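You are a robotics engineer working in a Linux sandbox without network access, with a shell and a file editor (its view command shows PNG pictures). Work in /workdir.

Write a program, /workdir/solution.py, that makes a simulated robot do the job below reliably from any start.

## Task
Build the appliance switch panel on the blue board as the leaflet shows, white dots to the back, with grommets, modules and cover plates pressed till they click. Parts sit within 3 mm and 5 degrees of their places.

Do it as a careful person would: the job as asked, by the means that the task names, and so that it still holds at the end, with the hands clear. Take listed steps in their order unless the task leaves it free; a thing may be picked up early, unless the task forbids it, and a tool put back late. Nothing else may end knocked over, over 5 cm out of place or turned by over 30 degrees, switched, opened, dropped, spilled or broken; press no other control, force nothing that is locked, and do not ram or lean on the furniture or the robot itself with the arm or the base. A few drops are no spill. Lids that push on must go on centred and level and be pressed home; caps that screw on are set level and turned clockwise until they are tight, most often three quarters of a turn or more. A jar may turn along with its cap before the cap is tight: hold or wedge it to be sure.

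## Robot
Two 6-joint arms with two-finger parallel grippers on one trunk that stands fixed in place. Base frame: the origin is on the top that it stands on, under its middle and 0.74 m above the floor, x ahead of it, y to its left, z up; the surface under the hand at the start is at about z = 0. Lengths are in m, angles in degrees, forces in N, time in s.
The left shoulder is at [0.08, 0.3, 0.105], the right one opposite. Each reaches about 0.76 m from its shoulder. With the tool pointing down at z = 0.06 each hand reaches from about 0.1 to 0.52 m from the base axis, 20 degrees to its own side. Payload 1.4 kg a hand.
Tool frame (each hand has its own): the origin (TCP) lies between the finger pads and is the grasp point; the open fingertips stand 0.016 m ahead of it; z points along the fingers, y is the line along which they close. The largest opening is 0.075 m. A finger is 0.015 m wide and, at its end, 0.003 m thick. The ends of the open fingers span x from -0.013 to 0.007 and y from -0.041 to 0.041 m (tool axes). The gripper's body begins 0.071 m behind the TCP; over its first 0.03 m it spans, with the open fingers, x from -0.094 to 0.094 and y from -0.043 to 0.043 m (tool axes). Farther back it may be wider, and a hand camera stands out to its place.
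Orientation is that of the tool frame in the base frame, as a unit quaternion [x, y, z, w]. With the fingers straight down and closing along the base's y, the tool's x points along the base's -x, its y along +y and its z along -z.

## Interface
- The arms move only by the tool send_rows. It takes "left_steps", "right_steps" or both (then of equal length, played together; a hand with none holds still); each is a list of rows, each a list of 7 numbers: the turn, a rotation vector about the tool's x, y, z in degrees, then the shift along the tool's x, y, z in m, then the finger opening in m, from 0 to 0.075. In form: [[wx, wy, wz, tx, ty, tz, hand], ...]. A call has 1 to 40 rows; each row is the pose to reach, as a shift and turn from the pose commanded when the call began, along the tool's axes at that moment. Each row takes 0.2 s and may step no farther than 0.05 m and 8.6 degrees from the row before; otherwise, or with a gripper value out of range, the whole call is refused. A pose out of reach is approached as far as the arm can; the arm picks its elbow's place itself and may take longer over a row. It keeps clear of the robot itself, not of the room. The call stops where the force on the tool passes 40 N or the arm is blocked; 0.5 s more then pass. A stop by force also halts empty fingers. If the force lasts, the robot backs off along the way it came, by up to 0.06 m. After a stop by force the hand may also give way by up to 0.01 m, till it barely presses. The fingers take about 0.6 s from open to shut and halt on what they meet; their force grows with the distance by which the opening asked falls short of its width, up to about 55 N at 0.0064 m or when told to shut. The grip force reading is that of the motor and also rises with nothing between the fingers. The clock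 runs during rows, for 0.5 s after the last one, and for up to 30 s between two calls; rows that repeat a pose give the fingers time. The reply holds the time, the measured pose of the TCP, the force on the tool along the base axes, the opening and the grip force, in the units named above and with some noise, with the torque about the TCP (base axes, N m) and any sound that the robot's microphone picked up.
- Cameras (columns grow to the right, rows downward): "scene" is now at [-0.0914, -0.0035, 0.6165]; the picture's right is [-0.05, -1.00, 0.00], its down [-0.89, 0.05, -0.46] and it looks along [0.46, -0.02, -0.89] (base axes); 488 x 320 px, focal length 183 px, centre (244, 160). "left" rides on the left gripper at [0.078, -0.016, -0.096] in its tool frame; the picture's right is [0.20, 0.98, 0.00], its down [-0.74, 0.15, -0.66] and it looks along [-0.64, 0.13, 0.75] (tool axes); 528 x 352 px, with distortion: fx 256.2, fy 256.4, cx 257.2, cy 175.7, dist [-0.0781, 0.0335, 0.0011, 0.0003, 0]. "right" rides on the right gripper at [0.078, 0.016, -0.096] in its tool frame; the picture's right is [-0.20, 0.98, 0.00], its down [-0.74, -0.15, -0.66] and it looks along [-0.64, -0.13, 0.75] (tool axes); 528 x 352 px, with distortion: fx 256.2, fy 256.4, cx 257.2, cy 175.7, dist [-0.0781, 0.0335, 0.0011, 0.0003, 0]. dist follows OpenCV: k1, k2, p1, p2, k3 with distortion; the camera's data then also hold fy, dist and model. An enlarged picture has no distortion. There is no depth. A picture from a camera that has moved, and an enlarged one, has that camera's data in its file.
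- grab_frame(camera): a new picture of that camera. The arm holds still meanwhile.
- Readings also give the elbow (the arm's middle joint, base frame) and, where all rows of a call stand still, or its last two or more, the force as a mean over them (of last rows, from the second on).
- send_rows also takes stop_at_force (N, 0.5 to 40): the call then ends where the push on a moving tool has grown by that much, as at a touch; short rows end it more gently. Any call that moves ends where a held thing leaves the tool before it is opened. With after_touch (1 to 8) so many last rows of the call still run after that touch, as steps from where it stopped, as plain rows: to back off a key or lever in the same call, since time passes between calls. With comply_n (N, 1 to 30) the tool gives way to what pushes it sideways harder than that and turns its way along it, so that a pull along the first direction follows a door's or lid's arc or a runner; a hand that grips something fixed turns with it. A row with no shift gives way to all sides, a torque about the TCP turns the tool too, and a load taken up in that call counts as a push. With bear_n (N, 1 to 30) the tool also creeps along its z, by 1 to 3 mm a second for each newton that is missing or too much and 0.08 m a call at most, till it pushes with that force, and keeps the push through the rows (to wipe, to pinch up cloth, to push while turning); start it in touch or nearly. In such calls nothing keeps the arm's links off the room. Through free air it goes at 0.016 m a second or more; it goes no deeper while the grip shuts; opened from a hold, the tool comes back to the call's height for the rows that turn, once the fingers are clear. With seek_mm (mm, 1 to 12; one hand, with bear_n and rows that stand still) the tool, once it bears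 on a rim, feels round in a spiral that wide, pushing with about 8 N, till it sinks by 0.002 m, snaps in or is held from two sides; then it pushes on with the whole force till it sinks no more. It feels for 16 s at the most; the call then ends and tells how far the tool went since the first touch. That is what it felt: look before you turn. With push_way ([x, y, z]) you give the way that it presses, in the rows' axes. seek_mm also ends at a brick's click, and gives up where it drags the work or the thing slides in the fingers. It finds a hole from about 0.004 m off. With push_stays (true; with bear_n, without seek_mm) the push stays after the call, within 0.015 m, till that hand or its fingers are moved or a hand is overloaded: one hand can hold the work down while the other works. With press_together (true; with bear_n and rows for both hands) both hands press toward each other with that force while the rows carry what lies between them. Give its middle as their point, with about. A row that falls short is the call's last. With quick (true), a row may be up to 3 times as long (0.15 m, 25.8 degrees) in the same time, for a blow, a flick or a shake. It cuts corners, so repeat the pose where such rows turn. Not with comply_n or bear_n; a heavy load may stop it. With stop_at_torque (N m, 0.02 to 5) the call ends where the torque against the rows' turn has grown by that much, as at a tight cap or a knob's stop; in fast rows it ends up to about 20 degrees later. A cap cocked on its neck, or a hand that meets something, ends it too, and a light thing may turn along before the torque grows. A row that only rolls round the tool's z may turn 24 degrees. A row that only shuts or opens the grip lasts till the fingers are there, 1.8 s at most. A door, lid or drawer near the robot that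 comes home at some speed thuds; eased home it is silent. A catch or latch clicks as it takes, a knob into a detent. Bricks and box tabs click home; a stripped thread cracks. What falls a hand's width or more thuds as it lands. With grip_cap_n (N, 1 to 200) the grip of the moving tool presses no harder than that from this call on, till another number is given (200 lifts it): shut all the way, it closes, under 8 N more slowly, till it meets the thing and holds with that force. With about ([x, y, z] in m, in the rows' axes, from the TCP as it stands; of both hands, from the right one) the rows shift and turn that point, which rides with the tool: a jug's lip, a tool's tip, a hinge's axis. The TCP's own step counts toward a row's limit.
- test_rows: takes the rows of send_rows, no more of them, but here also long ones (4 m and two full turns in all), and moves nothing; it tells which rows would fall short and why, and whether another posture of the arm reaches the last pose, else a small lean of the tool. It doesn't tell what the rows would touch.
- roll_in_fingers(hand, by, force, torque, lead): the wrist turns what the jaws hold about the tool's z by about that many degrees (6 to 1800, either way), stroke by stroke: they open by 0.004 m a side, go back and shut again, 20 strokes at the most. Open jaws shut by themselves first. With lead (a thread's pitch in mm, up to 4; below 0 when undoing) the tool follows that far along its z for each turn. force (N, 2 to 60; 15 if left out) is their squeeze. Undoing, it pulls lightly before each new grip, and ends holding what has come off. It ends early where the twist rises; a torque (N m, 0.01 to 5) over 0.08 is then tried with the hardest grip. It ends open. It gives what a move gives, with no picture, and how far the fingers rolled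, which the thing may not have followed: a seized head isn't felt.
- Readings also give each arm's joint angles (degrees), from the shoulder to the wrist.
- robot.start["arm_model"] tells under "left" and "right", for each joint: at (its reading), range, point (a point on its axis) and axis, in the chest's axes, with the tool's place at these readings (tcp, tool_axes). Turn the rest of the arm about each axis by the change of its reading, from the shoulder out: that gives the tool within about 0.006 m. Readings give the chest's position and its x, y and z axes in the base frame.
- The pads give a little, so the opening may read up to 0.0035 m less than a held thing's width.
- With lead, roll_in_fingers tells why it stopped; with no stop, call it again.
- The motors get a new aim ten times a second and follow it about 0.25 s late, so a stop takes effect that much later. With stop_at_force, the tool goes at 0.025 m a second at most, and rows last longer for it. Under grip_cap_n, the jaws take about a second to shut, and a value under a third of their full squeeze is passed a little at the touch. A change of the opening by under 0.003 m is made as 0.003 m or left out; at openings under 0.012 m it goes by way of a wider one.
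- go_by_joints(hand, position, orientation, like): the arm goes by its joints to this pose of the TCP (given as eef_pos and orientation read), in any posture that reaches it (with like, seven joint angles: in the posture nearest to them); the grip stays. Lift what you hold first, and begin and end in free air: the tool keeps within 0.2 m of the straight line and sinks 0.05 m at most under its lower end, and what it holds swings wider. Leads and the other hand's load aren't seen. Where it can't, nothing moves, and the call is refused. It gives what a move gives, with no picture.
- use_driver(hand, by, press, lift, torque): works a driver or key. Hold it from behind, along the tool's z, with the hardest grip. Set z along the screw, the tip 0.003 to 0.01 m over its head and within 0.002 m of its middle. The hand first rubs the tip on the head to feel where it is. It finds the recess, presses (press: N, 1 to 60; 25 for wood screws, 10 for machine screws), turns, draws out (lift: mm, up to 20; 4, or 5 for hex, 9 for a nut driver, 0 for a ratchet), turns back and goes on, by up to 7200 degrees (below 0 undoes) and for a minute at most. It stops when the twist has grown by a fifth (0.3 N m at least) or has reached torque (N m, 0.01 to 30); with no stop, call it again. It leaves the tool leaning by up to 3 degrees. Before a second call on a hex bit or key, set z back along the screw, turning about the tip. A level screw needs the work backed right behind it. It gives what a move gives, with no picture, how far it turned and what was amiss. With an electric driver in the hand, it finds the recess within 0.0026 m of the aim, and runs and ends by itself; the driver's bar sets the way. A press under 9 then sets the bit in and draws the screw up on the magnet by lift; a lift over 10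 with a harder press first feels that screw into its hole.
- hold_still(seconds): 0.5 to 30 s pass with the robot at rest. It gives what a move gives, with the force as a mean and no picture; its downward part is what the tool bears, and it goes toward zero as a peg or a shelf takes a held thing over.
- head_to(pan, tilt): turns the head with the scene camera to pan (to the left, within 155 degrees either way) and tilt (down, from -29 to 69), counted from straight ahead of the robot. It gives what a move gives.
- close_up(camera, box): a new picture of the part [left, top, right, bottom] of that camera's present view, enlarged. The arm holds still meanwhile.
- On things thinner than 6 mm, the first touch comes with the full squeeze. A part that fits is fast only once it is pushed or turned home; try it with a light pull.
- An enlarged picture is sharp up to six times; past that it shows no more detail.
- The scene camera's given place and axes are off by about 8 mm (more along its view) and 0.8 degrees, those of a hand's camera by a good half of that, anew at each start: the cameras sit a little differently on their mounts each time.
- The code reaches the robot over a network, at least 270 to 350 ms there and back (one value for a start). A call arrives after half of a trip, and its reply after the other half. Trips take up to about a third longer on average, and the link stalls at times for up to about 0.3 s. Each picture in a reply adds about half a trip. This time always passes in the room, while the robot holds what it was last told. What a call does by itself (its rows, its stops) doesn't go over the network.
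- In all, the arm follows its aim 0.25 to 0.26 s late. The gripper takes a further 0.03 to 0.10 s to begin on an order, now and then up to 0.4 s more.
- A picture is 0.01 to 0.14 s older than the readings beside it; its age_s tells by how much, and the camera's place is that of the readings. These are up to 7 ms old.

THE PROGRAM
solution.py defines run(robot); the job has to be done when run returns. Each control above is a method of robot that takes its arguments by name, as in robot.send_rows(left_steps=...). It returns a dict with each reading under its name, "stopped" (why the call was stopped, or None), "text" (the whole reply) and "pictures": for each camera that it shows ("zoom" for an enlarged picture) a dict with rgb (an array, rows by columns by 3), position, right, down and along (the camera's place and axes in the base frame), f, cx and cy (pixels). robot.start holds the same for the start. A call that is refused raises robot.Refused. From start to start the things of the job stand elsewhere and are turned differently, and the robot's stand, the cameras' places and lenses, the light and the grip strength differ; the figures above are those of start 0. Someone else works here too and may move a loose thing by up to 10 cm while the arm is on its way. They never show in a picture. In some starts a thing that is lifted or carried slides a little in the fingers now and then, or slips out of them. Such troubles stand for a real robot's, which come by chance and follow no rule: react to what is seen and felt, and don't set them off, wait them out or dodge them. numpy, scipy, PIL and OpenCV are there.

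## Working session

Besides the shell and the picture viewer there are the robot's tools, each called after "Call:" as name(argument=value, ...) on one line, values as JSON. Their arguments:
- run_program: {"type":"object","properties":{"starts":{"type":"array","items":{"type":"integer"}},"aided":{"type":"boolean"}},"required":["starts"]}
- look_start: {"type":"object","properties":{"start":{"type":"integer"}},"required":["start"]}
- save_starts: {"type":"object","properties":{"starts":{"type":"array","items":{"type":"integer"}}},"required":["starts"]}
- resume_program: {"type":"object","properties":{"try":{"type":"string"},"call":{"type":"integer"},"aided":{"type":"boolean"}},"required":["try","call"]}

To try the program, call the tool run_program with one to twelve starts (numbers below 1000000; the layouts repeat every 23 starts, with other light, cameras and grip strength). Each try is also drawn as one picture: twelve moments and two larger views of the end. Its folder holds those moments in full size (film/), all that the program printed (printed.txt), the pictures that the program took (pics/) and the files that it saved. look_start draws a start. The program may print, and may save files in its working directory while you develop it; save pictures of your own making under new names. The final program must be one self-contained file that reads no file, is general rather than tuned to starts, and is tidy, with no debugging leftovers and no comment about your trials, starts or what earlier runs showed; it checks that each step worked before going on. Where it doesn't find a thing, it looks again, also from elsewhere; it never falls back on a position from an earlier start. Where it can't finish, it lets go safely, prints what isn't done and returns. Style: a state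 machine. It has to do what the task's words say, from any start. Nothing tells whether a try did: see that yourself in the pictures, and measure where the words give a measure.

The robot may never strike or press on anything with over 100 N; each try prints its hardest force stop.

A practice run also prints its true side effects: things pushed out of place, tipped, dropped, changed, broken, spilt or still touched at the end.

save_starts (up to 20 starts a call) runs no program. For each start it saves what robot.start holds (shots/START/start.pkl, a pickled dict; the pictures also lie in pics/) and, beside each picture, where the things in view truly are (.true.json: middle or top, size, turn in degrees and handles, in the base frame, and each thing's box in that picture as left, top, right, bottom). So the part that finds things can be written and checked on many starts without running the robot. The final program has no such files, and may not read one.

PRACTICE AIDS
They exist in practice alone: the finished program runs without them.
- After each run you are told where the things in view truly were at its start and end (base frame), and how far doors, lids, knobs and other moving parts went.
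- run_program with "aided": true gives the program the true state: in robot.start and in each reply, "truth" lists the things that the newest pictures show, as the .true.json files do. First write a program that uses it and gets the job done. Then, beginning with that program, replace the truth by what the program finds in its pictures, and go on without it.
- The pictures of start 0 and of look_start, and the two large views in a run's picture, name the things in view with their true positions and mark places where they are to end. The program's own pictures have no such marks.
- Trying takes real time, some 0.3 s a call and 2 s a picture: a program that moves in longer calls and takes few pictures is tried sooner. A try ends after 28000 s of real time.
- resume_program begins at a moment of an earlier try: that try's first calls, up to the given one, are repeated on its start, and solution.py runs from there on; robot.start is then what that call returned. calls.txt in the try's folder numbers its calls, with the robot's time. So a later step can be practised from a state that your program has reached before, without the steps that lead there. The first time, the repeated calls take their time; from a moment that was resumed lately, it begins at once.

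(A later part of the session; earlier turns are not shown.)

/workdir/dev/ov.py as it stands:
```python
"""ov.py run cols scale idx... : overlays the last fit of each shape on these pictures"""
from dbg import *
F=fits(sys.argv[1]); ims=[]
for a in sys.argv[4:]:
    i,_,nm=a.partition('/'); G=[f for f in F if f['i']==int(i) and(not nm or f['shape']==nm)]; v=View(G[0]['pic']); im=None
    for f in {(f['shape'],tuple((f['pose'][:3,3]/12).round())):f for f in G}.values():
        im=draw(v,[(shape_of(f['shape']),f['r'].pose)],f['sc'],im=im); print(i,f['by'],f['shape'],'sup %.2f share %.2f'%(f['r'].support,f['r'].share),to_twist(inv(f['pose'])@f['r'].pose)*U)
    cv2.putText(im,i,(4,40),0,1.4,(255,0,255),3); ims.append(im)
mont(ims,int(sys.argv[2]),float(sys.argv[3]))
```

Call:
run_program(starts=[0,3,6,7,9,12,13,15,16,17,18,1], aided=true)

```text
start 0: the program ran to its end; ended at 531 s after 637 calls; force stops 0; side effects: none; picture: runs/027_start0/film.png
truly, at the start (base frame, m): blue mounting board middle [0.323, -0.138, 0.033], turned -93.0 degrees; grid yoke middle [0.131, 0.005, 0.004], turned -109.0 degrees; grid yoke middle [0.287, 0.116, 0.004], turned -114.0 degrees; brown fuse carrier middle [0.158, -0.27, 0.011], turned -90.0 degrees; black fuse carrier middle [0.151, -0.201, 0.011], turned -94.0 degrees; red fuse carrier middle [0.227, -0.284, 0.011], turned -89.0 degrees; brass cover plate middle [0.406, 0.078, 0.008], turned -84.0 degrees; cable grommet middle [0.5, -0.19, 0.008], turned -88.0 degrees; brass cover plate middle [0.496, 0.121, 0.008], turned -90.0 degrees; red switch module middle [0.401, -0.344, 0.019], turned -95.0 degrees; green switch module middle [0.293, -0.283, 0.019], turned -110.0 degrees; blue switch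 module middle [0.475, -0.418, 0.019], turned -118.0 degrees; yellow switch module middle [0.286, -0.397, 0.019], turned -88.0 degrees; grey blank module middle [0.405, -0.278, 0.018], turned -84.0 degrees; white fuse module middle [0.336, -0.347, 0.018], turned -92.0 degrees; white fuse module middle [0.373, -0.428, 0.018], turned -101.0 degrees
truly, at the end (base frame, m): blue mounting board middle [0.323, -0.138, 0.033], turned -93.0 degrees; grid yoke middle [0.131, 0.005, 0.004], turned -109.0 degrees; grid yoke middle [0.358, -0.086, 0.06], turned -109.0 degrees; brown fuse carrier middle [0.158, -0.27, 0.011], turned -90.0 degrees; black fuse carrier middle [0.151, -0.201, 0.011], turned -94.0 degrees; red fuse carrier middle [0.227, -0.284, 0.011], turned -89.0 degrees; brass cover plate middle [0.417, 0.014, 0.02], turned -85.0 degrees; brass cover plate middle [0.496, 0.121, 0.008], turned -90.0 degrees; green switch module middle [0.293, -0.283, 0.019], turned -110.0 degrees; grey blank module middle [0.405, -0.278, 0.018], turned -84.0 degrees; white fuse module middle [0.327, -0.492, 0.018], turned -93.0 degrees; walnut parquet block middle [0.23, 0.3, 0.009], turned -90.0 degrees; switch panel leaflet middle [0.649, -0.136, 0.133], turned -91.0 degrees; black sample frame middle [0.326, 0.54, 0.018], turned -90.0 degrees; walnut parquet block middle [0.3, 0.3, 0.009], turned -90.0 degrees; oak parquet block middle [0.37, 0.3, 0.009], turned -90.0 degrees
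built 1 views 3

start 3: the program ran to its end; ended at 790 s after 685 calls; force stops 0; side effects: none; picture: runs/027_start3/film.png
truly, at the start (base frame, m): blue mounting board middle [0.339, -0.136, 0.033], turned -88.0 degrees; grid yoke middle [0.104, -0.018, 0.004], turned -108.0 degrees; grid yoke middle [0.264, 0.082, 0.004], turned -86.0 degrees; black fuse carrier middle [0.175, -0.161, 0.011], turned -104.0 degrees; red fuse carrier middle [0.217, -0.317, 0.011], turned -113.0 degrees; brass cover plate middle [0.398, 0.078, 0.008], turned -86.0 degrees; cable grommet middle [0.404, -0.278, 0.008], turned -113.0 degrees; brass cover plate middle [0.488, 0.093, 0.008], turned -85.0 degrees; red switch module middle [0.477, -0.339, 0.019], turned -65.0 degrees; green switch module middle [0.322, -0.271, 0.019], turned -96.0 degrees; blue switch module middle [0.501, -0.414, 0.019], turned -61.0 degrees; yellow switch module middle [0.319, -0.392, 0.019], turned -114.0 degrees; grey blank module middle [0.391, -0.325, 0.018], turned -88.0 degrees; white fuse module middle [0.298, -0.321, 0.018], turned -75.0 degrees; white fuse module middle [0.406, -0.377, 0.018], turned -109.0 degrees; white fuse module middle [0.335, -0.442, 0.018], turned -89.0 degrees
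truly, at the end (base frame, m): blue mounting board middle [0.339, -0.136, 0.033], turned -88.0 degrees; grid yoke middle [0.291, -0.028, 0.038], turned -89.0 degrees; grid yoke middle [0.378, -0.122, 0.053], turned -88.0 degrees; brown fuse carrier middle [0.235, -0.387, 0.011], turned -55.0 degrees; black fuse carrier middle [0.175, -0.161, 0.011], turned -104.0 degrees; red fuse carrier middle [0.217, -0.317, 0.011], turned -113.0 degrees; cable grommet middle [0.379, -0.134, 0.026], turned 18.0 degrees; brass cover plate middle [0.343, -0.146, 0.051], turned -87.0 degrees; cable grommet middle [0.299, -0.137, 0.026], turned -19.0 degrees; brass cover plate middle [0.488, 0.093, 0.008], turned -85.0 degrees; red switch module middle [0.384, -0.145, 0.066], turned -87.0 degrees; green switch module middle [0.385, -0.18, 0.061], turned -93.0 degrees; blue switch module middle [0.501, -0.414, 0.019], turned -61.0 degrees; yellow switch module middle [0.46, -0.312, 0.013], turned -88.0 degrees; grey blank module middle [0.396, -0.341, 0.018], turned -113.0 degrees; white fuse module middle [0.305, -0.169, 0.042], turned -57.0 degrees
built 2 views 21

start 6: the program ran to its end; ended at 106 s after 60 calls; force stops 0; side effects: grommet is still touched; picture: runs/027_start6/film.png
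truly, at the start (base frame, m): blue mounting board middle [0.35, -0.135, 0.033], turned -98.0 degrees; grid yoke middle [0.132, -0.037, 0.004], turned -92.0 degrees; grid yoke middle [0.251, 0.099, 0.004], turned -75.0 degrees; black fuse carrier middle [0.148, -0.177, 0.011], turned -105.0 degrees; red fuse carrier middle [0.235, -0.285, 0.011], turned -115.0 degrees; cable grommet middle [0.204, -0.355, 0.008], turned -117.0 degrees; brass cover plate middle [0.392, 0.122, 0.008], turned -95.0 degrees; cable grommet middle [0.504, -0.255, 0.008], turned -102.0 degrees; brass cover plate middle [0.478, 0.117, 0.008], turned -93.0 degrees; red switch module middle [0.431, -0.339, 0.019], turned -81.0 degrees; green switch module middle [0.315, -0.296, 0.019], turned -93.0 degrees; blue switch module middle [0.478, -0.446, 0.019], turned -65.0 degrees; yellow switch module middle [0.306, -0.408, 0.019], turned -85.0 degrees; grey blank module middle [0.404, -0.292, 0.018], turned -87.0 degrees; white fuse module middle [0.305, -0.35, 0.018], turned -102.0 degrees; white fuse module middle [0.388, -0.432, 0.018], turned -100.0 degrees
truly, at the end (base frame, m): blue mounting board middle [0.35, -0.135, 0.033], turned -98.0 degrees; grid yoke middle [0.132, -0.037, 0.004], turned -92.0 degrees; grid yoke middle [0.251, 0.099, 0.004], turned -75.0 degrees; black fuse carrier middle [0.148, -0.177, 0.011], turned -105.0 degrees; red fuse carrier middle [0.235, -0.285, 0.011], turned -115.0 degrees; brass cover plate middle [0.392, 0.122, 0.008], turned -95.0 degrees; cable grommet middle [0.504, -0.255, 0.017], turned -102.0 degrees; brass cover plate middle [0.478, 0.117, 0.008], turned -93.0 degrees; red switch module middle [0.431, -0.339, 0.019], turned -81.0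 degrees; green switch module middle [0.315, -0.296, 0.019], turned -93.0 degrees; grey blank module middle [0.404, -0.292, 0.018], turned -87.0 degrees; white fuse module middle [0.305, -0.35, 0.018], turned -102.0 degrees; switch panel leaflet middle [0.638, -0.14, 0.133], turned -90.0 degrees; walnut parquet block middle [0.23, 0.3, 0.009], turned -90.0 degrees; black sample frame middle [0.326, 0.54, 0.018], turned -90.0 degrees; walnut parquet block middle [0.3, 0.3, 0.009], turned -90.0 degrees
built 0 views 0

start 7: the program ran to its end; ended at 562 s after 441 calls; force stops 0; side effects: brown fuse carrier is still touched; picture: runs/027_start7/film.png
truly, at the start (base frame, m): blue mounting board middle [0.321, -0.143, 0.033], turned -96.0 degrees; grid yoke middle [0.187, 0.059, 0.004], turned -80.0 degrees; grid yoke middle [0.276, 0.114, 0.004], turned -95.0 degrees; brown fuse carrier middle [0.315, -0.441, 0.011], turned -83.0 degrees; black fuse carrier middle [0.126, -0.19, 0.011], turned -98.0 degrees; red fuse carrier middle [0.235, -0.341, 0.011], turned -90.0 degrees; brass cover plate middle [0.402, 0.061, 0.008], turned -92.0 degrees; cable grommet middle [0.502, -0.27, 0.008], turned -107.0 degrees; brass cover plate middle [0.484, 0.085, 0.008], turned -87.0 degrees; red switch module middle [0.422, -0.328, 0.019], turned -91.0 degrees; green switch module middle [0.309, -0.285, 0.019], turned -90.0 degrees; blue switch module middle [0.484, -0.363, 0.019], turned -88.0 degrees; yellow switch module middle [0.308, -0.398, 0.019], turned -93.0 degrees; grey blank module middle [0.481, -0.208, 0.018], turned -61.0 degrees; white fuse module middle [0.294, -0.34, 0.018], turned -65.0 degrees; white fuse module middle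 [0.41, -0.38, 0.018], turned -119.0 degrees
truly, at the end (base frame, m): blue mounting board middle [0.321, -0.143, 0.033], turned -96.0 degrees; grid yoke middle [0.36, -0.147, 0.06], turned -96.0 degrees; grid yoke middle [0.281, -0.14, 0.06], turned -96.0 degrees; brown fuse carrier middle [0.315, -0.442, 0.018], turned -83.0 degrees; black fuse carrier middle [0.278, -0.149, 0.069], turned -114.0 degrees; red fuse carrier middle [0.235, -0.341, 0.011], turned -90.0 degrees; brass cover plate middle [0.402, 0.061, 0.008], turned -92.0 degrees; brass cover plate middle [0.484, 0.085, 0.008], turned -87.0 degrees; red switch module middle [0.461, -0.187, 0.013], turned 122.0 degrees; green switch module middle [0.36, -0.146, 0.077], turned -83.0 degrees; blue switch module middle [0.484, -0.363, 0.019], turned -88.0 degrees; yellow switch module middle [0.308, -0.398, 0.019], turned -93.0 degrees; grey blank module middle [0.485, -0.215, 0.018], turned -49.0 degrees; white fuse module middle [0.294, -0.34, 0.018], turned -65.0 degrees; white fuse module middle [0.41, -0.38, 0.018], turned -119.0 degrees; white fuse module middle [0.176, -0.343, 0.018], turned -122.0 degrees
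built 4 views 9

start 9: the program ran to its end; ended at 670 s after 565 calls; force stops 0; side effects: fuse module is still touched; picture: runs/027_start9/film.png
truly, at the start (base frame, m): blue mounting board middle [0.284, -0.142, 0.033], turned -85.0 degrees; grid yoke middle [0.171, 0.079, 0.004], turned -108.0 degrees; grid yoke middle [0.281, 0.106, 0.004], turned -93.0 degrees; black fuse carrier middle [0.24, -0.283, 0.011], turned -85.0 degrees; cable grommet middle [0.192, -0.487, 0.008], turned -92.0 degrees; brass cover plate middle [0.406, 0.1, 0.008], turned -97.0 degrees; cable grommet middle [0.433, -0.15, 0.008], turned -90.0 degrees; brass cover plate middle [0.537, 0.079, 0.008], turned -92.0 degrees; red switch module middle [0.419, -0.334, 0.019], turned -73.0 degrees; green switch module middle [0.445, -0.196, 0.019], turned -101.0 degrees; blue switch module middle [0.334, -0.504, 0.019], turned -85.0 degrees; yellow switch module middle [0.318, -0.4, 0.019], turned -95.0 degrees; grey blank module middle [0.379, -0.284, 0.018], turned -89.0 degrees; white fuse module middle [0.305, -0.323, 0.018], turned -93.0 degrees; white fuse module middle [0.399, -0.415, 0.018], turned -96.0 degrees; white fuse module middle [0.29, -0.445, 0.018], turned -87.0 degrees
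truly, at the end (base frame, m): blue mounting board middle [0.284, -0.142, 0.033], turned -85.0 degrees; grid yoke middle [0.171, 0.079, 0.004], turned -108.0 degrees; grid yoke middle [0.324, -0.139, 0.06], turned -85.0 degrees; brown fuse carrier middle [0.171, -0.354, 0.011], turned -98.0 degrees; black fuse carrier middle [0.257, -0.173, 0.035], turned -86.0 degrees; red fuse carrier middle [0.264, -0.396, 0.011], turned -103.0 degrees; brass cover plate middle [0.406, 0.1, 0.008], turned -97.0 degrees; cable grommet middle [0.244, -0.145, 0.026], turned -60.0 degrees; brass cover plate middle [0.537, 0.079, 0.008], turned -92.0 degrees; red switch module middle [0.32, -0.097, 0.064], turned -85.0 degrees; green switch module middle [0.387, -0.149, 0.04], turned -93.0 degrees; blue switch module middle [0.334, -0.504, 0.019], turned -85.0 degrees; yellow switch module middle [0.306, -0.288, 0.02], turned -177.0 degrees; grey blank module middle [0.38, -0.284, 0.018], turned -89.0 degrees; white fuse module middle [0.31, -0.345, 0.018], turned -93.0 degrees; white fuse module middle [0.242, -0.113, 0.037], turned -80.0 degrees
built 3 views 15

start 12: the program ran to its end; ended at 752 s after 566 calls; force stops 0; side effects: fuse module is still touched; picture: runs/027_start12/film.png
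truly, at the start (base frame, m): blue mounting board middle [0.308, -0.125, 0.033], turned -93.0 degrees; grid yoke middle [0.157, 0.082, 0.004], turned -70.0 degrees; grid yoke middle [0.308, 0.12, 0.004], turned -97.0 degrees; black fuse carrier middle [0.145, -0.241, 0.011], turned -103.0 degrees; red fuse carrier middle [0.233, -0.264, 0.011], turned -87.0 degrees; cable grommet middle [0.234, -0.327, 0.008], turned -90.0 degrees; brass cover plate middle [0.403, 0.099, 0.008], turned -100.0 degrees; cable grommet middle [0.467, -0.202, 0.008], turned -81.0 degrees; brass cover plate middle [0.496, 0.003, 0.008], turned -91.0 degrees; red switch module middle [0.426, -0.34, 0.019], turned -90.0 degrees; green switch module middle [0.301, -0.288, 0.019], turned -89.0 degrees; blue switch module middle [0.398, -0.472, 0.019], turned -124.0 degrees; yellow switch module middle [0.292, -0.388, 0.019], turned -82.0 degrees; grey blank module middle [0.398, -0.284, 0.018], turned -70.0 degrees; white fuse module middle [0.321, -0.333, 0.018], turned -96.0 degrees; white fuse module middle [0.365, -0.382, 0.018], turned -85.0 degrees
truly, at the end (base frame, m): blue mounting board middle [0.308, -0.125, 0.033], turned -93.0 degrees; grid yoke middle [0.157, 0.082, 0.004], turned -70.0 degrees; grid yoke middle [0.308, 0.12, 0.004], turned -97.0 degrees; brown fuse carrier middle [0.206, -0.393, 0.011], turned -75.0 degrees; black fuse carrier middle [0.145, -0.241, 0.011], turned -103.0 degrees; red fuse carrier middle [0.221, -0.265, 0.011], turned -81.0 degrees; brass cover plate middle [0.403, 0.099, 0.008], turned -100.0 degrees; cable grommet middle [0.362, -0.15, 0.036], turned -57.0 degrees; brass cover plate middle [0.496, 0.003, 0.008], turned -91.0 degrees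; red switch module middle [0.426, -0.34, 0.019], turned -90.0 degrees; green switch module middle [0.26, -0.257, 0.013], turned 66.0 degrees; blue switch module middle [0.398, -0.472, 0.019], turned -124.0 degrees; yellow switch module middle [0.334, -0.46, 0.019], turned -88.0 degrees; grey blank module middle [0.398, -0.284, 0.018], turned -70.0 degrees; white fuse module middle [0.321, -0.333, 0.018], turned -96.0 degrees; white fuse module middle [0.305, -0.115, 0.065], turned -3.0 degrees
built 0 views 12

start 13: the program ran to its end; ended at 605 s after 505 calls; force stops 0; side effects: none; picture: runs/027_start13/film.png
truly, at the start (base frame, m): blue mounting board middle [0.317, -0.135, 0.033], turned -90.0 degrees; grid yoke middle [0.209, 0.1, 0.004], turned -98.0 degrees; grid yoke middle [0.31, 0.103, 0.004], turned -89.0 degrees; black fuse carrier middle [0.107, -0.158, 0.011], turned -100.0 degrees; cable grommet middle [0.136, -0.431, 0.008], turned -73.0 degrees; brass cover plate middle [0.388, 0.074, 0.008], turned -94.0 degrees; cable grommet middle [0.463, -0.283, 0.008], turned -107.0 degrees; brass cover plate middle [0.563, 0.065, 0.008], turned -103.0 degrees; red switch module middle [0.444, -0.36, 0.019], turned -86.0 degrees; green switch module middle [0.288, -0.276, 0.019], turned -88.0 degrees; yellow switch module middle [0.309, -0.401, 0.019], turned -88.0 degrees; grey blank module middle [0.38, -0.278, 0.018], turned -96.0 degrees; white fuse module middle [0.368, -0.333, 0.018], turned -85.0 degrees; white fuse module middle [0.371, -0.411, 0.018], turned -117.0 degrees; white fuse module middle [0.306, -0.333, 0.018], turned -69.0 degrees; oak parquet block middle [0.37, 0.3, 0.009], turned -90.0 degrees
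truly, at the end (base frame, m): 
built 3 views 12

start 15: the program ran to its end; ended at 1135 s after 889 calls; force stops 0; side effects: none; picture: runs/027_start15/film.png
truly, at the start (base frame, m): blue mounting board middle [0.316, -0.14, 0.033], turned -86.0 degrees; grid yoke middle [0.213, 0.119, 0.004], turned -101.0 degrees; grid yoke middle [0.307, 0.091, 0.004], turned -84.0 degrees; brown fuse carrier middle [0.141, -0.267, 0.011], turned -128.0 degrees; black fuse carrier middle [0.136, -0.193, 0.011], turned -101.0 degrees; brass cover plate middle [0.41, 0.062, 0.008], turned -93.0 degrees; cable grommet middle [0.481, -0.211, 0.008], turned -87.0 degrees; brass cover plate middle [0.49, 0.075, 0.008], turned -90.0 degrees; red switch module middle [0.404, -0.333, 0.019], turned -86.0 degrees; green switch module middle [0.32, -0.279, 0.019], turned -87.0 degrees; blue switch module middle [0.412, -0.453, 0.019], turned -86.0 degrees; yellow switch module middle [0.32, -0.39, 0.019], turned -95.0 degrees; grey blank module middle [0.383, -0.285, 0.018], turned -90.0 degrees; white fuse module middle [0.324, -0.34, 0.018], turned -82.0 degrees; white fuse module middle [0.421, -0.406, 0.018], turned -79.0 degrees; white fuse module middle [0.328, -0.456, 0.018], turned -103.0 degrees
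truly, at the end (base frame, m): blue mounting board middle [0.316, -0.14, 0.033], turned -86.0 degrees; grid yoke middle [0.356, -0.137, 0.06], turned -85.0 degrees; grid yoke middle [0.275, -0.144, 0.06], turned -86.0 degrees; brown fuse carrier middle [0.228, -0.218, 0.032], turned -60.0 degrees; black fuse carrier middle [0.285, -0.158, 0.047], turned -84.0 degrees; red fuse carrier middle [0.143, -0.313, 0.011], turned -86.0 degrees; brass cover plate middle [0.475, -0.128, 0.008], turned -97.0 degrees; cable grommet middle [0.276, -0.144, 0.026], turned 11.0 degrees; brass cover plate middle [0.449, -0.12, 0.026], turned -79.0 degrees; red switch module middle [0.352, -0.095, 0.063], turned -84.0 degrees; green switch module middle [0.355, -0.123, 0.063], turned -85.0 degrees; blue switch module middle [0.357, -0.151, 0.063], turned -85.0 degrees; yellow switch module middle [0.359, -0.179, 0.063], turned -85.0 degrees; grey blank module middle [0.314, -0.151, 0.076], turned -85.0 degrees; white fuse module middle [0.319, -0.2, 0.076], turned -67.0 degrees; white fuse module middle [0.421, -0.406, 0.018], turned -79.0 degrees
built 8 views 21

start 16: the program ran to its end; ended at 678 s after 601 calls; force stops 0; side effects: fuse module is still touched; picture: runs/027_start16/film.png
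truly, at the start (base frame, m): blue mounting board middle [0.331, -0.134, 0.033], turned -99.0 degrees; grid yoke middle [0.109, 0.035, 0.004], turned -70.0 degrees; grid yoke middle [0.26, 0.112, 0.004], turned -101.0 degrees; black fuse carrier middle [0.143, -0.228, 0.011], turned -90.0 degrees; red fuse carrier middle [0.171, -0.308, 0.011], turned -106.0 degrees; cable grommet middle [0.144, -0.448, 0.008], turned -122.0 degrees; brass cover plate middle [0.399, 0.107, 0.008], turned -91.0 degrees; cable grommet middle [0.509, -0.2, 0.008], turned -91.0 degrees; brass cover plate middle [0.484, 0.123, 0.008], turned -93.0 degrees; red switch module middle [0.466, -0.354, 0.019], turned -99.0 degrees; green switch module middle [0.3, -0.294, 0.019], turned -89.0 degrees; blue switch module middle [0.394, -0.497, 0.019], turned -84.0 degrees; yellow switch module middle [0.377, -0.344, 0.019], turned -73.0 degrees; grey blank module middle [0.389, -0.288, 0.018], turned -92.0 degrees; white fuse module middle [0.31, -0.366, 0.018], turned -99.0 degrees; white fuse module middle [0.438, -0.415, 0.018], turned -113.0 degrees
truly, at the end (base frame, m): blue mounting board middle [0.331, -0.134, 0.033], turned -99.0 degrees; grid yoke middle [0.27, -0.014, 0.037], turned -85.0 degrees; grid yoke middle [0.373, -0.123, 0.054], turned -99.0 degrees; black fuse carrier middle [0.143, -0.228, 0.011], turned -90.0 degrees; red fuse carrier middle [0.171, -0.308, 0.011], turned -106.0 degrees; brass cover plate middle [0.399, 0.107, 0.008], turned -91.0 degrees; cable grommet middle [0.292, -0.127, 0.026], turned -127.0 degrees; brass cover plate middle [0.494, -0.123, 0.008], turned -106.0 degrees; red switch module middle [0.529, -0.209, 0.013], turned 4.0 degrees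; green switch module middle [0.268, -0.306, 0.02], turned 137.0 degrees; blue switch module middle [0.394, -0.497, 0.019], turned -84.0 degrees; yellow switch module middle [0.377, -0.344, 0.019], turned -73.0 degrees; grey blank module middle [0.33, -0.123, 0.074], turned -98.0 degrees; white fuse module middle [0.31, -0.366, 0.018], turned -99.0 degrees; white fuse module middle [0.438, -0.415, 0.018], turned -113.0 degrees; white fuse module middle [0.296, -0.473, 0.027], turned -77.0 degrees
built 2 views 18

start 17: the program ran to its end; ended at 924 s after 544 calls; force stops 0; side effects: none; picture: runs/027_start17/film.png
truly, at the start (base frame, m): blue mounting board middle [0.346, -0.088, 0.033], turned -86.0 degrees; grid yoke middle [0.171, 0.109, 0.004], turned -106.0 degrees; grid yoke middle [0.277, 0.162, 0.004], turned -101.0 degrees; brown fuse carrier middle [0.286, -0.374, 0.011], turned -109.0 degrees; black fuse carrier middle [0.208, -0.24, 0.011], turned -67.0 degrees; red fuse carrier middle [0.119, -0.201, 0.011], turned -80.0 degrees; brass cover plate middle [0.392, 0.16, 0.008], turned -91.0 degrees; cable grommet middle [0.453, -0.241, 0.008], turned -99.0 degrees; brass cover plate middle [0.487, 0.134, 0.008], turned -91.0 degrees; red switch module middle [0.404, -0.298, 0.019], turned -68.0 degrees; green switch module middle [0.296, -0.242, 0.019], turned -80.0 degrees; yellow switch module middle [0.179, -0.299, 0.019], turned -119.0 degrees; grey blank module middle [0.372, -0.237, 0.018], turned -109.0 degrees; white fuse module middle [0.308, -0.302, 0.018], turned -83.0 degrees; white fuse module middle [0.43, -0.375, 0.018], turned -98.0 degrees; white fuse module middle [0.364, -0.404, 0.018], turned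 -109.0 degrees
truly, at the end (base frame, m): blue mounting board middle [0.346, -0.088, 0.033], turned -86.0 degrees; grid yoke middle [0.386, -0.086, 0.06], turned -86.0 degrees; grid yoke middle [0.277, 0.162, 0.004], turned -101.0 degrees; brown fuse carrier middle [0.286, -0.374, 0.011], turned -109.0 degrees; black fuse carrier middle [0.208, -0.24, 0.011], turned -67.0 degrees; red fuse carrier middle [0.119, -0.201, 0.011], turned -80.0 degrees; brass cover plate middle [0.392, 0.16, 0.008], turned -91.0 degrees; cable grommet middle [0.306, -0.091, 0.026], turned -8.0 degrees; brass cover plate middle [0.487, 0.134, 0.008], turned -91.0 degrees; red switch module middle [0.411, -0.228, 0.022], turned 69.0 degrees; green switch module middle [0.296, -0.242, 0.019], turned -80.0 degrees; yellow switch module middle [0.179, -0.299, 0.019], turned -119.0 degrees; grey blank module middle [0.366, -0.233, 0.018], turned -108.0 degrees; white fuse module middle [0.308, -0.302, 0.018], turned -83.0 degrees; white fuse module middle [0.43, -0.375, 0.018], turned -98.0 degrees; white fuse module middle [0.364, -0.404, 0.018], turned -109.0 degrees
built 3 views 0

start 18: the program ran to its end; ended at 1196 s after 975 calls; force stops 0; side effects: none; picture: runs/027_start18/film.png
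truly, at the start (base frame, m): blue mounting board middle [0.312, -0.099, 0.033], turned -86.0 degrees; grid yoke middle [0.126, 0.062, 0.004], turned -87.0 degrees; grid yoke middle [0.231, 0.151, 0.004], turned -86.0 degrees; brown fuse carrier middle [0.345, -0.239, 0.011], turned -90.0 degrees; black fuse carrier middle [0.149, -0.198, 0.011], turned -108.0 degrees; red fuse carrier middle [0.163, -0.272, 0.011], turned -91.0 degrees; brass cover plate middle [0.397, 0.143, 0.008], turned -86.0 degrees; cable grommet middle [0.462, -0.155, 0.008], turned -84.0 degrees; brass cover plate middle [0.49, 0.112, 0.008], turned -95.0 degrees; red switch module middle [0.391, -0.296, 0.019], turned -102.0 degrees; green switch module middle [0.294, -0.242, 0.019], turned -90.0 degrees; blue switch module middle [0.317, -0.455, 0.019], turned -82.0 degrees; yellow switch module middle [0.291, -0.34, 0.019], turned -80.0 degrees; grey blank module middle [0.405, -0.246, 0.018], turned -89.0 degrees; white fuse module middle [0.291, -0.289, 0.018], turned -97.0 degrees; white fuse module middle [0.491, -0.292, 0.018], turned -80.0 degrees
truly, at the end (base frame, m): blue mounting board middle [0.311, -0.098, 0.033], turned -85.0 degrees; grid yoke middle [0.352, -0.094, 0.06], turned -85.0 degrees; grid yoke middle [0.272, -0.101, 0.06], turned -85.0 degrees; brown fuse carrier middle [0.271, -0.116, 0.069], turned -97.0 degrees; black fuse carrier middle [0.225, -0.151, 0.032], turned -172.0 degrees; red fuse carrier middle [0.163, -0.272, 0.011], turned -91.0 degrees; brass cover plate middle [0.397, 0.143, 0.008], turned -86.0 degrees; cable grommet middle [0.272, -0.101, 0.026], turned 12.0 degrees; brass cover plate middle [0.428, -0.039, 0.018], turned -73.0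 degrees; red switch module middle [0.348, -0.053, 0.063], turned -86.0 degrees; green switch module middle [0.35, -0.081, 0.063], turned -86.0 degrees; blue switch module middle [0.352, -0.108, 0.063], turned -85.0 degrees; yellow switch module middle [0.355, -0.136, 0.063], turned -85.0 degrees; grey blank module middle [0.408, -0.294, 0.013], turned 100.0 degrees; white fuse module middle [0.292, -0.146, 0.082], turned -91.0 degrees; white fuse module middle [0.512, -0.104, 0.018], turned -168.0 degrees
built 8 views 21

start 1: the program ran to its end; ended at 1287 s after 944 calls; force stops 1, the hardest at 40 N; side effects: none; picture: runs/027_start1/film.png
truly, at the start (base frame, m): blue mounting board middle [0.371, -0.151, 0.033], turned -90.0 degrees; grid yoke middle [0.163, 0.058, 0.004], turned -78.0 degrees; grid yoke middle [0.284, 0.059, 0.004], turned -100.0 degrees; black fuse carrier middle [0.144, -0.175, 0.011], turned -111.0 degrees; red fuse carrier middle [0.145, -0.282, 0.011], turned -113.0 degrees; brass cover plate middle [0.406, 0.07, 0.008], turned -85.0 degrees; cable grommet middle [0.432, -0.286, 0.008], turned -83.0 degrees; brass cover plate middle [0.512, 0.117, 0.008], turned -88.0 degrees; red switch module middle [0.388, -0.343, 0.019], turned -91.0 degrees; green switch module middle [0.223, -0.221, 0.019], turned -89.0 degrees; blue switch module middle [0.455, -0.333, 0.019], turned -101.0 degrees; yellow switch module middle [0.3, -0.385, 0.019], turned -94.0 degrees; grey blank module middle [0.369, -0.293, 0.018], turned -94.0 degrees; white fuse module middle [0.304, -0.294, 0.018], turned -100.0 degrees; white fuse module middle [0.379, -0.398, 0.018], turned -81.0 degrees; white fuse module middle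 [0.358, -0.484, 0.018], turned -65.0 degrees
truly, at the end (base frame, m): 
built 12 views 15
```

```bash
cd /workdir/dev && export OMP_NUM_THREADS=1; for s in 0 6 7 9 12 16 17; do echo == $s; grep -E "^[A-Z_]+[: ]" ../runs/027_start$s/trace.txt | uniq -c | head -8| cut -c1-150; done; head -40 ../runs/027_start12/trace.txt | cut -c1-200
```

```text
== 0
      1 APPROACH: the fingers meet something at the black grommet
      6 CHOOSE: no black grommet is in reach
      1 DROP steel yoke [363. -72.  88.] None
      1 SETBACK the arm was stopped on its way (stopped in row 7 (right hand): the held thing left the tool; the commanded pose is now the measured on
== 6
      1 SETBACK the hand cannot reach its place
== 7
      1 DROP red switch [ 372. -123.  100.] None
      1 DROP green switch [ 365. -164.  101.] None
      1 DROP black carrier [ 267. -155.   92.] None
      1 SETBACK the hand cannot reach its place
== 9
      1 DROP red switch [313. -92.  92.] None
      1 DROP green switch [ 373. -148.   82.] None
      1 DROP white fuse [ 232. -132.   91.] None
      1 DROP yellow switch [ 336. -289.   74.] None
      1 DROP black carrier [ 240. -167.  107.] None
      1 SETBACK the hand cannot reach its place
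== 12
      6 INSERT: the black grommet has jammed
      1 DROP black grommet [ 371. -139.   84.] None
      1 DROP black grommet [ 351. -126.   82.] None
      1 DROP white fuse [ 303. -158.   95.] None
      1 DROP green switch [ 338. -199.   81.] None
      1 SETBACK the hand cannot reach its place
== 16
      1 DROP steel yoke [ 369. -121.   96.] None
      1 DROP steel yoke [263. -24.  65.] None
      1 DROP grey blank [ 325. -120.   99.] None
      1 DROP green switch [ 349. -221.   81.] None
      1 DROP red switch [ 438. -208.   71.] None
      1 DROP brass cover [410. -96. 105.] None
      1 SETBACK the hand cannot reach its place
== 17
      1 CHOOSE: the board is not to be found
     11 CHOOSE: no steel yoke is in reach
      1 SETBACK the arm was stopped on its way (stopped in row 3 (right hand): the held thing left the tool; the commanded pose is now the measured on
[0 t0] prepare 
[2 t7] search 
   missing []
[111 t266] choose 
[112 t266] approach black grommet at [ 229. -326.    0.] side 0 lean 0
[119 t282] grasp 
[122 t286] carry open 26.0 in hand [ 0.18 -0.35 -0.41  0.21 -0.28  0.12]
[125 t293] align 
     125 [ 0.24 -0.41 -0.46  2.5  -1.5  52.14] F [1.2 0.9 1. ] [0.82 0.74]
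     127 [-0.26 -0.18  0.16  0.26 -0.35 17.44] F [-1.2 -0.2 -0.1] [0.85 0.83]
     132 [-0.07 -0.16 -0.25 -0.22 -0.37  8.06] F [-0.1 -0.4 -1.2] [0.88 0.83]
[133 t303] insert 
     140 [ 0.19 -0.41  0.12  0.7   0.48  5.68] F [0.4 0.6 3.6] [0.88 0.82]
INSERT: the black grommet has jammed
[141 t314] recover 
[142 t316] search 
   missing []
[142 t316] choose 
[142 t316] carry open 26.0 in hand [0. 0. 0. 0. 0. 0.]
[145 t320] align 
     145 [-0.27 -0.07  0.12  0.71 -0.62 49.71] F [-1.5 -0.4 -1. ] [0.83 0.74]
     147 [ 0.15 -0.1  -0.01  0.69  0.54 20.59] F [-1.  -0.1 -0.6] [0.85 0.8 ]
     149 [ 0.25 -0.21  0.07  0.56  0.49 10.01] F [-0.6  0.7  0.3] [0.86 0.84]
[150 t325] insert 
     154 [ 0.01 -0.18  0.02  1.03  0.16  5.71] F [0.3 0.8 3.5] [0.88 0.83]
INSERT: the black grommet has jammed
[155 t332] recover 
[156 t334] search 
   missing []
[156 t334] choose 
[156 t334] carry open 26.0 in hand [0. 0. 0. 0. 0. 0.]
[159 t338] align 
     159 [-0.14  0.02 -0.08 -0.72 -1.16 50.5 ] F [0.7 1.5 1.4] [0.83 0.73]
     161 [ 0.01 -0.2  -0.09  0.44  0.06 19.88] F [0.  0.4 0.3] [0.85 0.81]
     164 [ 0.3  -0.05  0.36 -0.91  0.1   9.56] F [0.3 0.3 0.3] [0.86 0.84]
[165 t345] insert 
     170 [-0.2  -0.24  0.15 -0.5   0.23  5.69] F [ 0.1 -0.5  2.9] [0.88 0.83]
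INSERT: the black grommet has jammed
[171 t353] recover 
[172 t356] search 
```

```bash
cd /workdir/dev && export OMP_NUM_THREADS=1 && sed -n 41,100p ../runs/027_start12/trace.txt | grep -A1 "insert" | grep -v -e '^--' -e insert| cut -c1-200; echo; head -12 ../runs/027_start17/trace.txt | cut -c1-220;  grep -n -B3 -A3 "no steel" ../runs/027_start17/trace.txt | head -12| cut -c1-220; echo; grep -n -B3 -A8 "meet something" ../runs/027_start0/trace.txt | cut -c1-220; python3 ov.py 027:12 2 1.5 132 140 154 170; cat lg.py; python3 lg.py 027:12 130:141
```

```text
     191 [ 0.16 -0.53  0.14  1.31  0.18  5.61] F [0.2 0.2 3.8] [0.87 0.82]
     205 [ 0.38 -0.49  0.04  0.36  0.86  5.65] F [0.6 0.5 4.6] [0.88 0.83]
     220 [ 0.32 -0.43  0.02  0.71  0.2   5.66] F [ 0.6 -0.7  4.1] [0.89 0.84]

[0 t0] prepare 
[2 t7] search 
   missing ['slate board', 'white leaflet', 'steel yoke', 'steel yoke']
[97 t119] choose 
CHOOSE: the board is not to be found
[97 t119] recover 
[98 t124] search 
   missing ['steel yoke', 'steel yoke']
[123 t180] choose 
[124 t180] approach black grommet at [ 217. -386.   -0.] side 0 lean 0
[133 t196] grasp 
[136 t199] carry open 25.8 in hand [ 0.01 -0.46 -0.15 -0.47 -0.08 -1.23]
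35-[198 t305] release F [22]
36-[202 t313] check 
37-[202 t313] choose 
38:CHOOSE: no steel yoke is in reach
39-[202 t313] recover 
40-[203 t315] search 
41-   missing ['steel yoke', 'steel yoke']
42-[227 t357] choose 
43:CHOOSE: no steel yoke is in reach
44-[227 t357] recover 
45-[228 t360] search 
46-   missing ['steel yoke', 'steel yoke']

4-[46 t72] choose 
5-[99 t72] approach black grommet at [ 117. -365.    0.] side -90 lean 29 RELAY
6-   >> 102 right hand out of reach, approached as far as the arm can: row 1 (row 1: the arm would meet the robot's body; short by 0.004 m and 0.0 degrees)
7:APPROACH: the fingers meet something at the black grommet
8-[103 t111] recover 
9-[104 t113] search 
10-   missing []
11-[104 t113] choose 
12-[153 t113] approach black grommet at [ 493. -188.   -0.] side 0 lean 6
13-[173 t171] grasp 
14-[176 t175] choose 
15-[176 t175] carry open 25.8 in hand [0. 0. 0. 0. 0. 0.]
132 fit<track board sup 0.87 share 0.16 [-0.3   0.04 -0.11  0.04 -0.03  0.85]
132 fit<track grommet sup 0.83 share 0.92 [0.32 0.04 0.01 0.03 0.01 0.08]
140 fit<track board sup 0.88 share 0.16 [-0.22  0.24  0.04 -0.28 -0.21 -0.24]
140 fit<track grommet sup 0.83 share 0.92 [ 0.38 -0.02  0.07  0.07  0.03  0.11]
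154 fit<track board sup 0.88 share 0.16 [-0.13  0.05  0.06  0.11 -0.13  0.25]
154 fit<track grommet sup 0.83 share 0.92 [0.18 0.04 0.05 0.06 0.02 0.11]
170 fit<track board sup 0.88 share 0.16 [-0.11  0.12  0.02  0.61  0.05  0.12]
170 fit<track grommet sup 0.83 share 0.93 [ 0.14  0.11  0.31 -0.02  0.04  0.02]
from dbg import *
st,L=load(rundir(sys.argv[1]).split('/')[-1]); a,b=map(int,sys.argv[2].split(':'))
for i in range(a,b):
    n,k,r,tag=L[i]
    if 'right_eef_pos' not in r: continue
    s=k.get('right_steps'); o={x:y for x,y in k.items() if 'steps' not in x and x!='push_way'}
    print(i,tag,n,len(s) if s else '',(np.array(s[-1])*([1]*3+[1e3]*4)).round(1) if s else '',o or '','t%.1f'%r['clock'],np.array(r['right_eef_pos'])*1e3,'F',np.array(r['right_contact_force']),'o%.1f'%(r['right_opening']*1e3),'g',r['right_grip_force'],r['stopped'] or '')
if len(sys.argv)>3: print(L[int(sys.argv[3])][2]['text'],L[int(sys.argv[3])][2].keys())
130 align send_rows 3 [ 0.2 -0.1  0.4  0.8 -0.8 -1.1  0. ]  t301.7 [ 346.5 -132.9   50. ] F [-1.6 -0.8 -0.8] o26.0 g 51.4 
131 align send_rows 3 [ 0.4 -0.2  0.1 -0.  -1.  -1.9  0. ]  t303.1 [ 347.3 -133.2   50.5] F [-0.1 -0.4 -1.2] o26.0 g 50.5 
133 insert send_rows 3 [-0.2 -0.1 -0.3 -0.3 -0.3  5.1  0. ]  t305.4 [ 347.4 -132.3   48. ] F [ 0.4 -0.2  1.1] o26.0 g 50.6 
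134 insert send_rows 3 [-0.4  0.2 -0.3  0.1  0.1  2.7  0. ]  t306.8 [ 347.9 -132.5   47.8] F [0.6 0.8 2.4] o26.0 g 50.8 
135 insert send_rows 3 [-0.5  0.3 -0.   0.3  0.4  2.5  0. ]  t308.2 [ 347.8 -132.4   47.6] F [-0.3  0.1  2. ] o26.0 g 50.7 
136 insert send_rows 3 [-0.3  0.3 -0.   0.5  0.2  2.3  0. ]  t309.6 [ 348.1 -132.3   47.5] F [-1.5 -0.2  3.3] o26.0 g 51.5 
137 insert send_rows 3 [-0.   0.  -0.   0.6  0.5  2.2  0. ]  t311.0 [ 348.3 -132.3   47.4] F [-0.7  1.2  5.6] o26.0 g 50.3 
138 insert send_rows 3 [-0.   0.  -0.   0.6  0.7  2.1  0. ]  t312.4 [ 348.1 -132.2   47.4] F [0.8 1.6 6.7] o26.0 g 50.7 
139 insert send_rows 4 [ 0.3 -0.5  0.2 -2.4  0.9 -5.9  0. ]  t314.0 [ 347.9 -132.1   47.6] F [0.4 0.6 3.6] o26.0 g 51.0 
```

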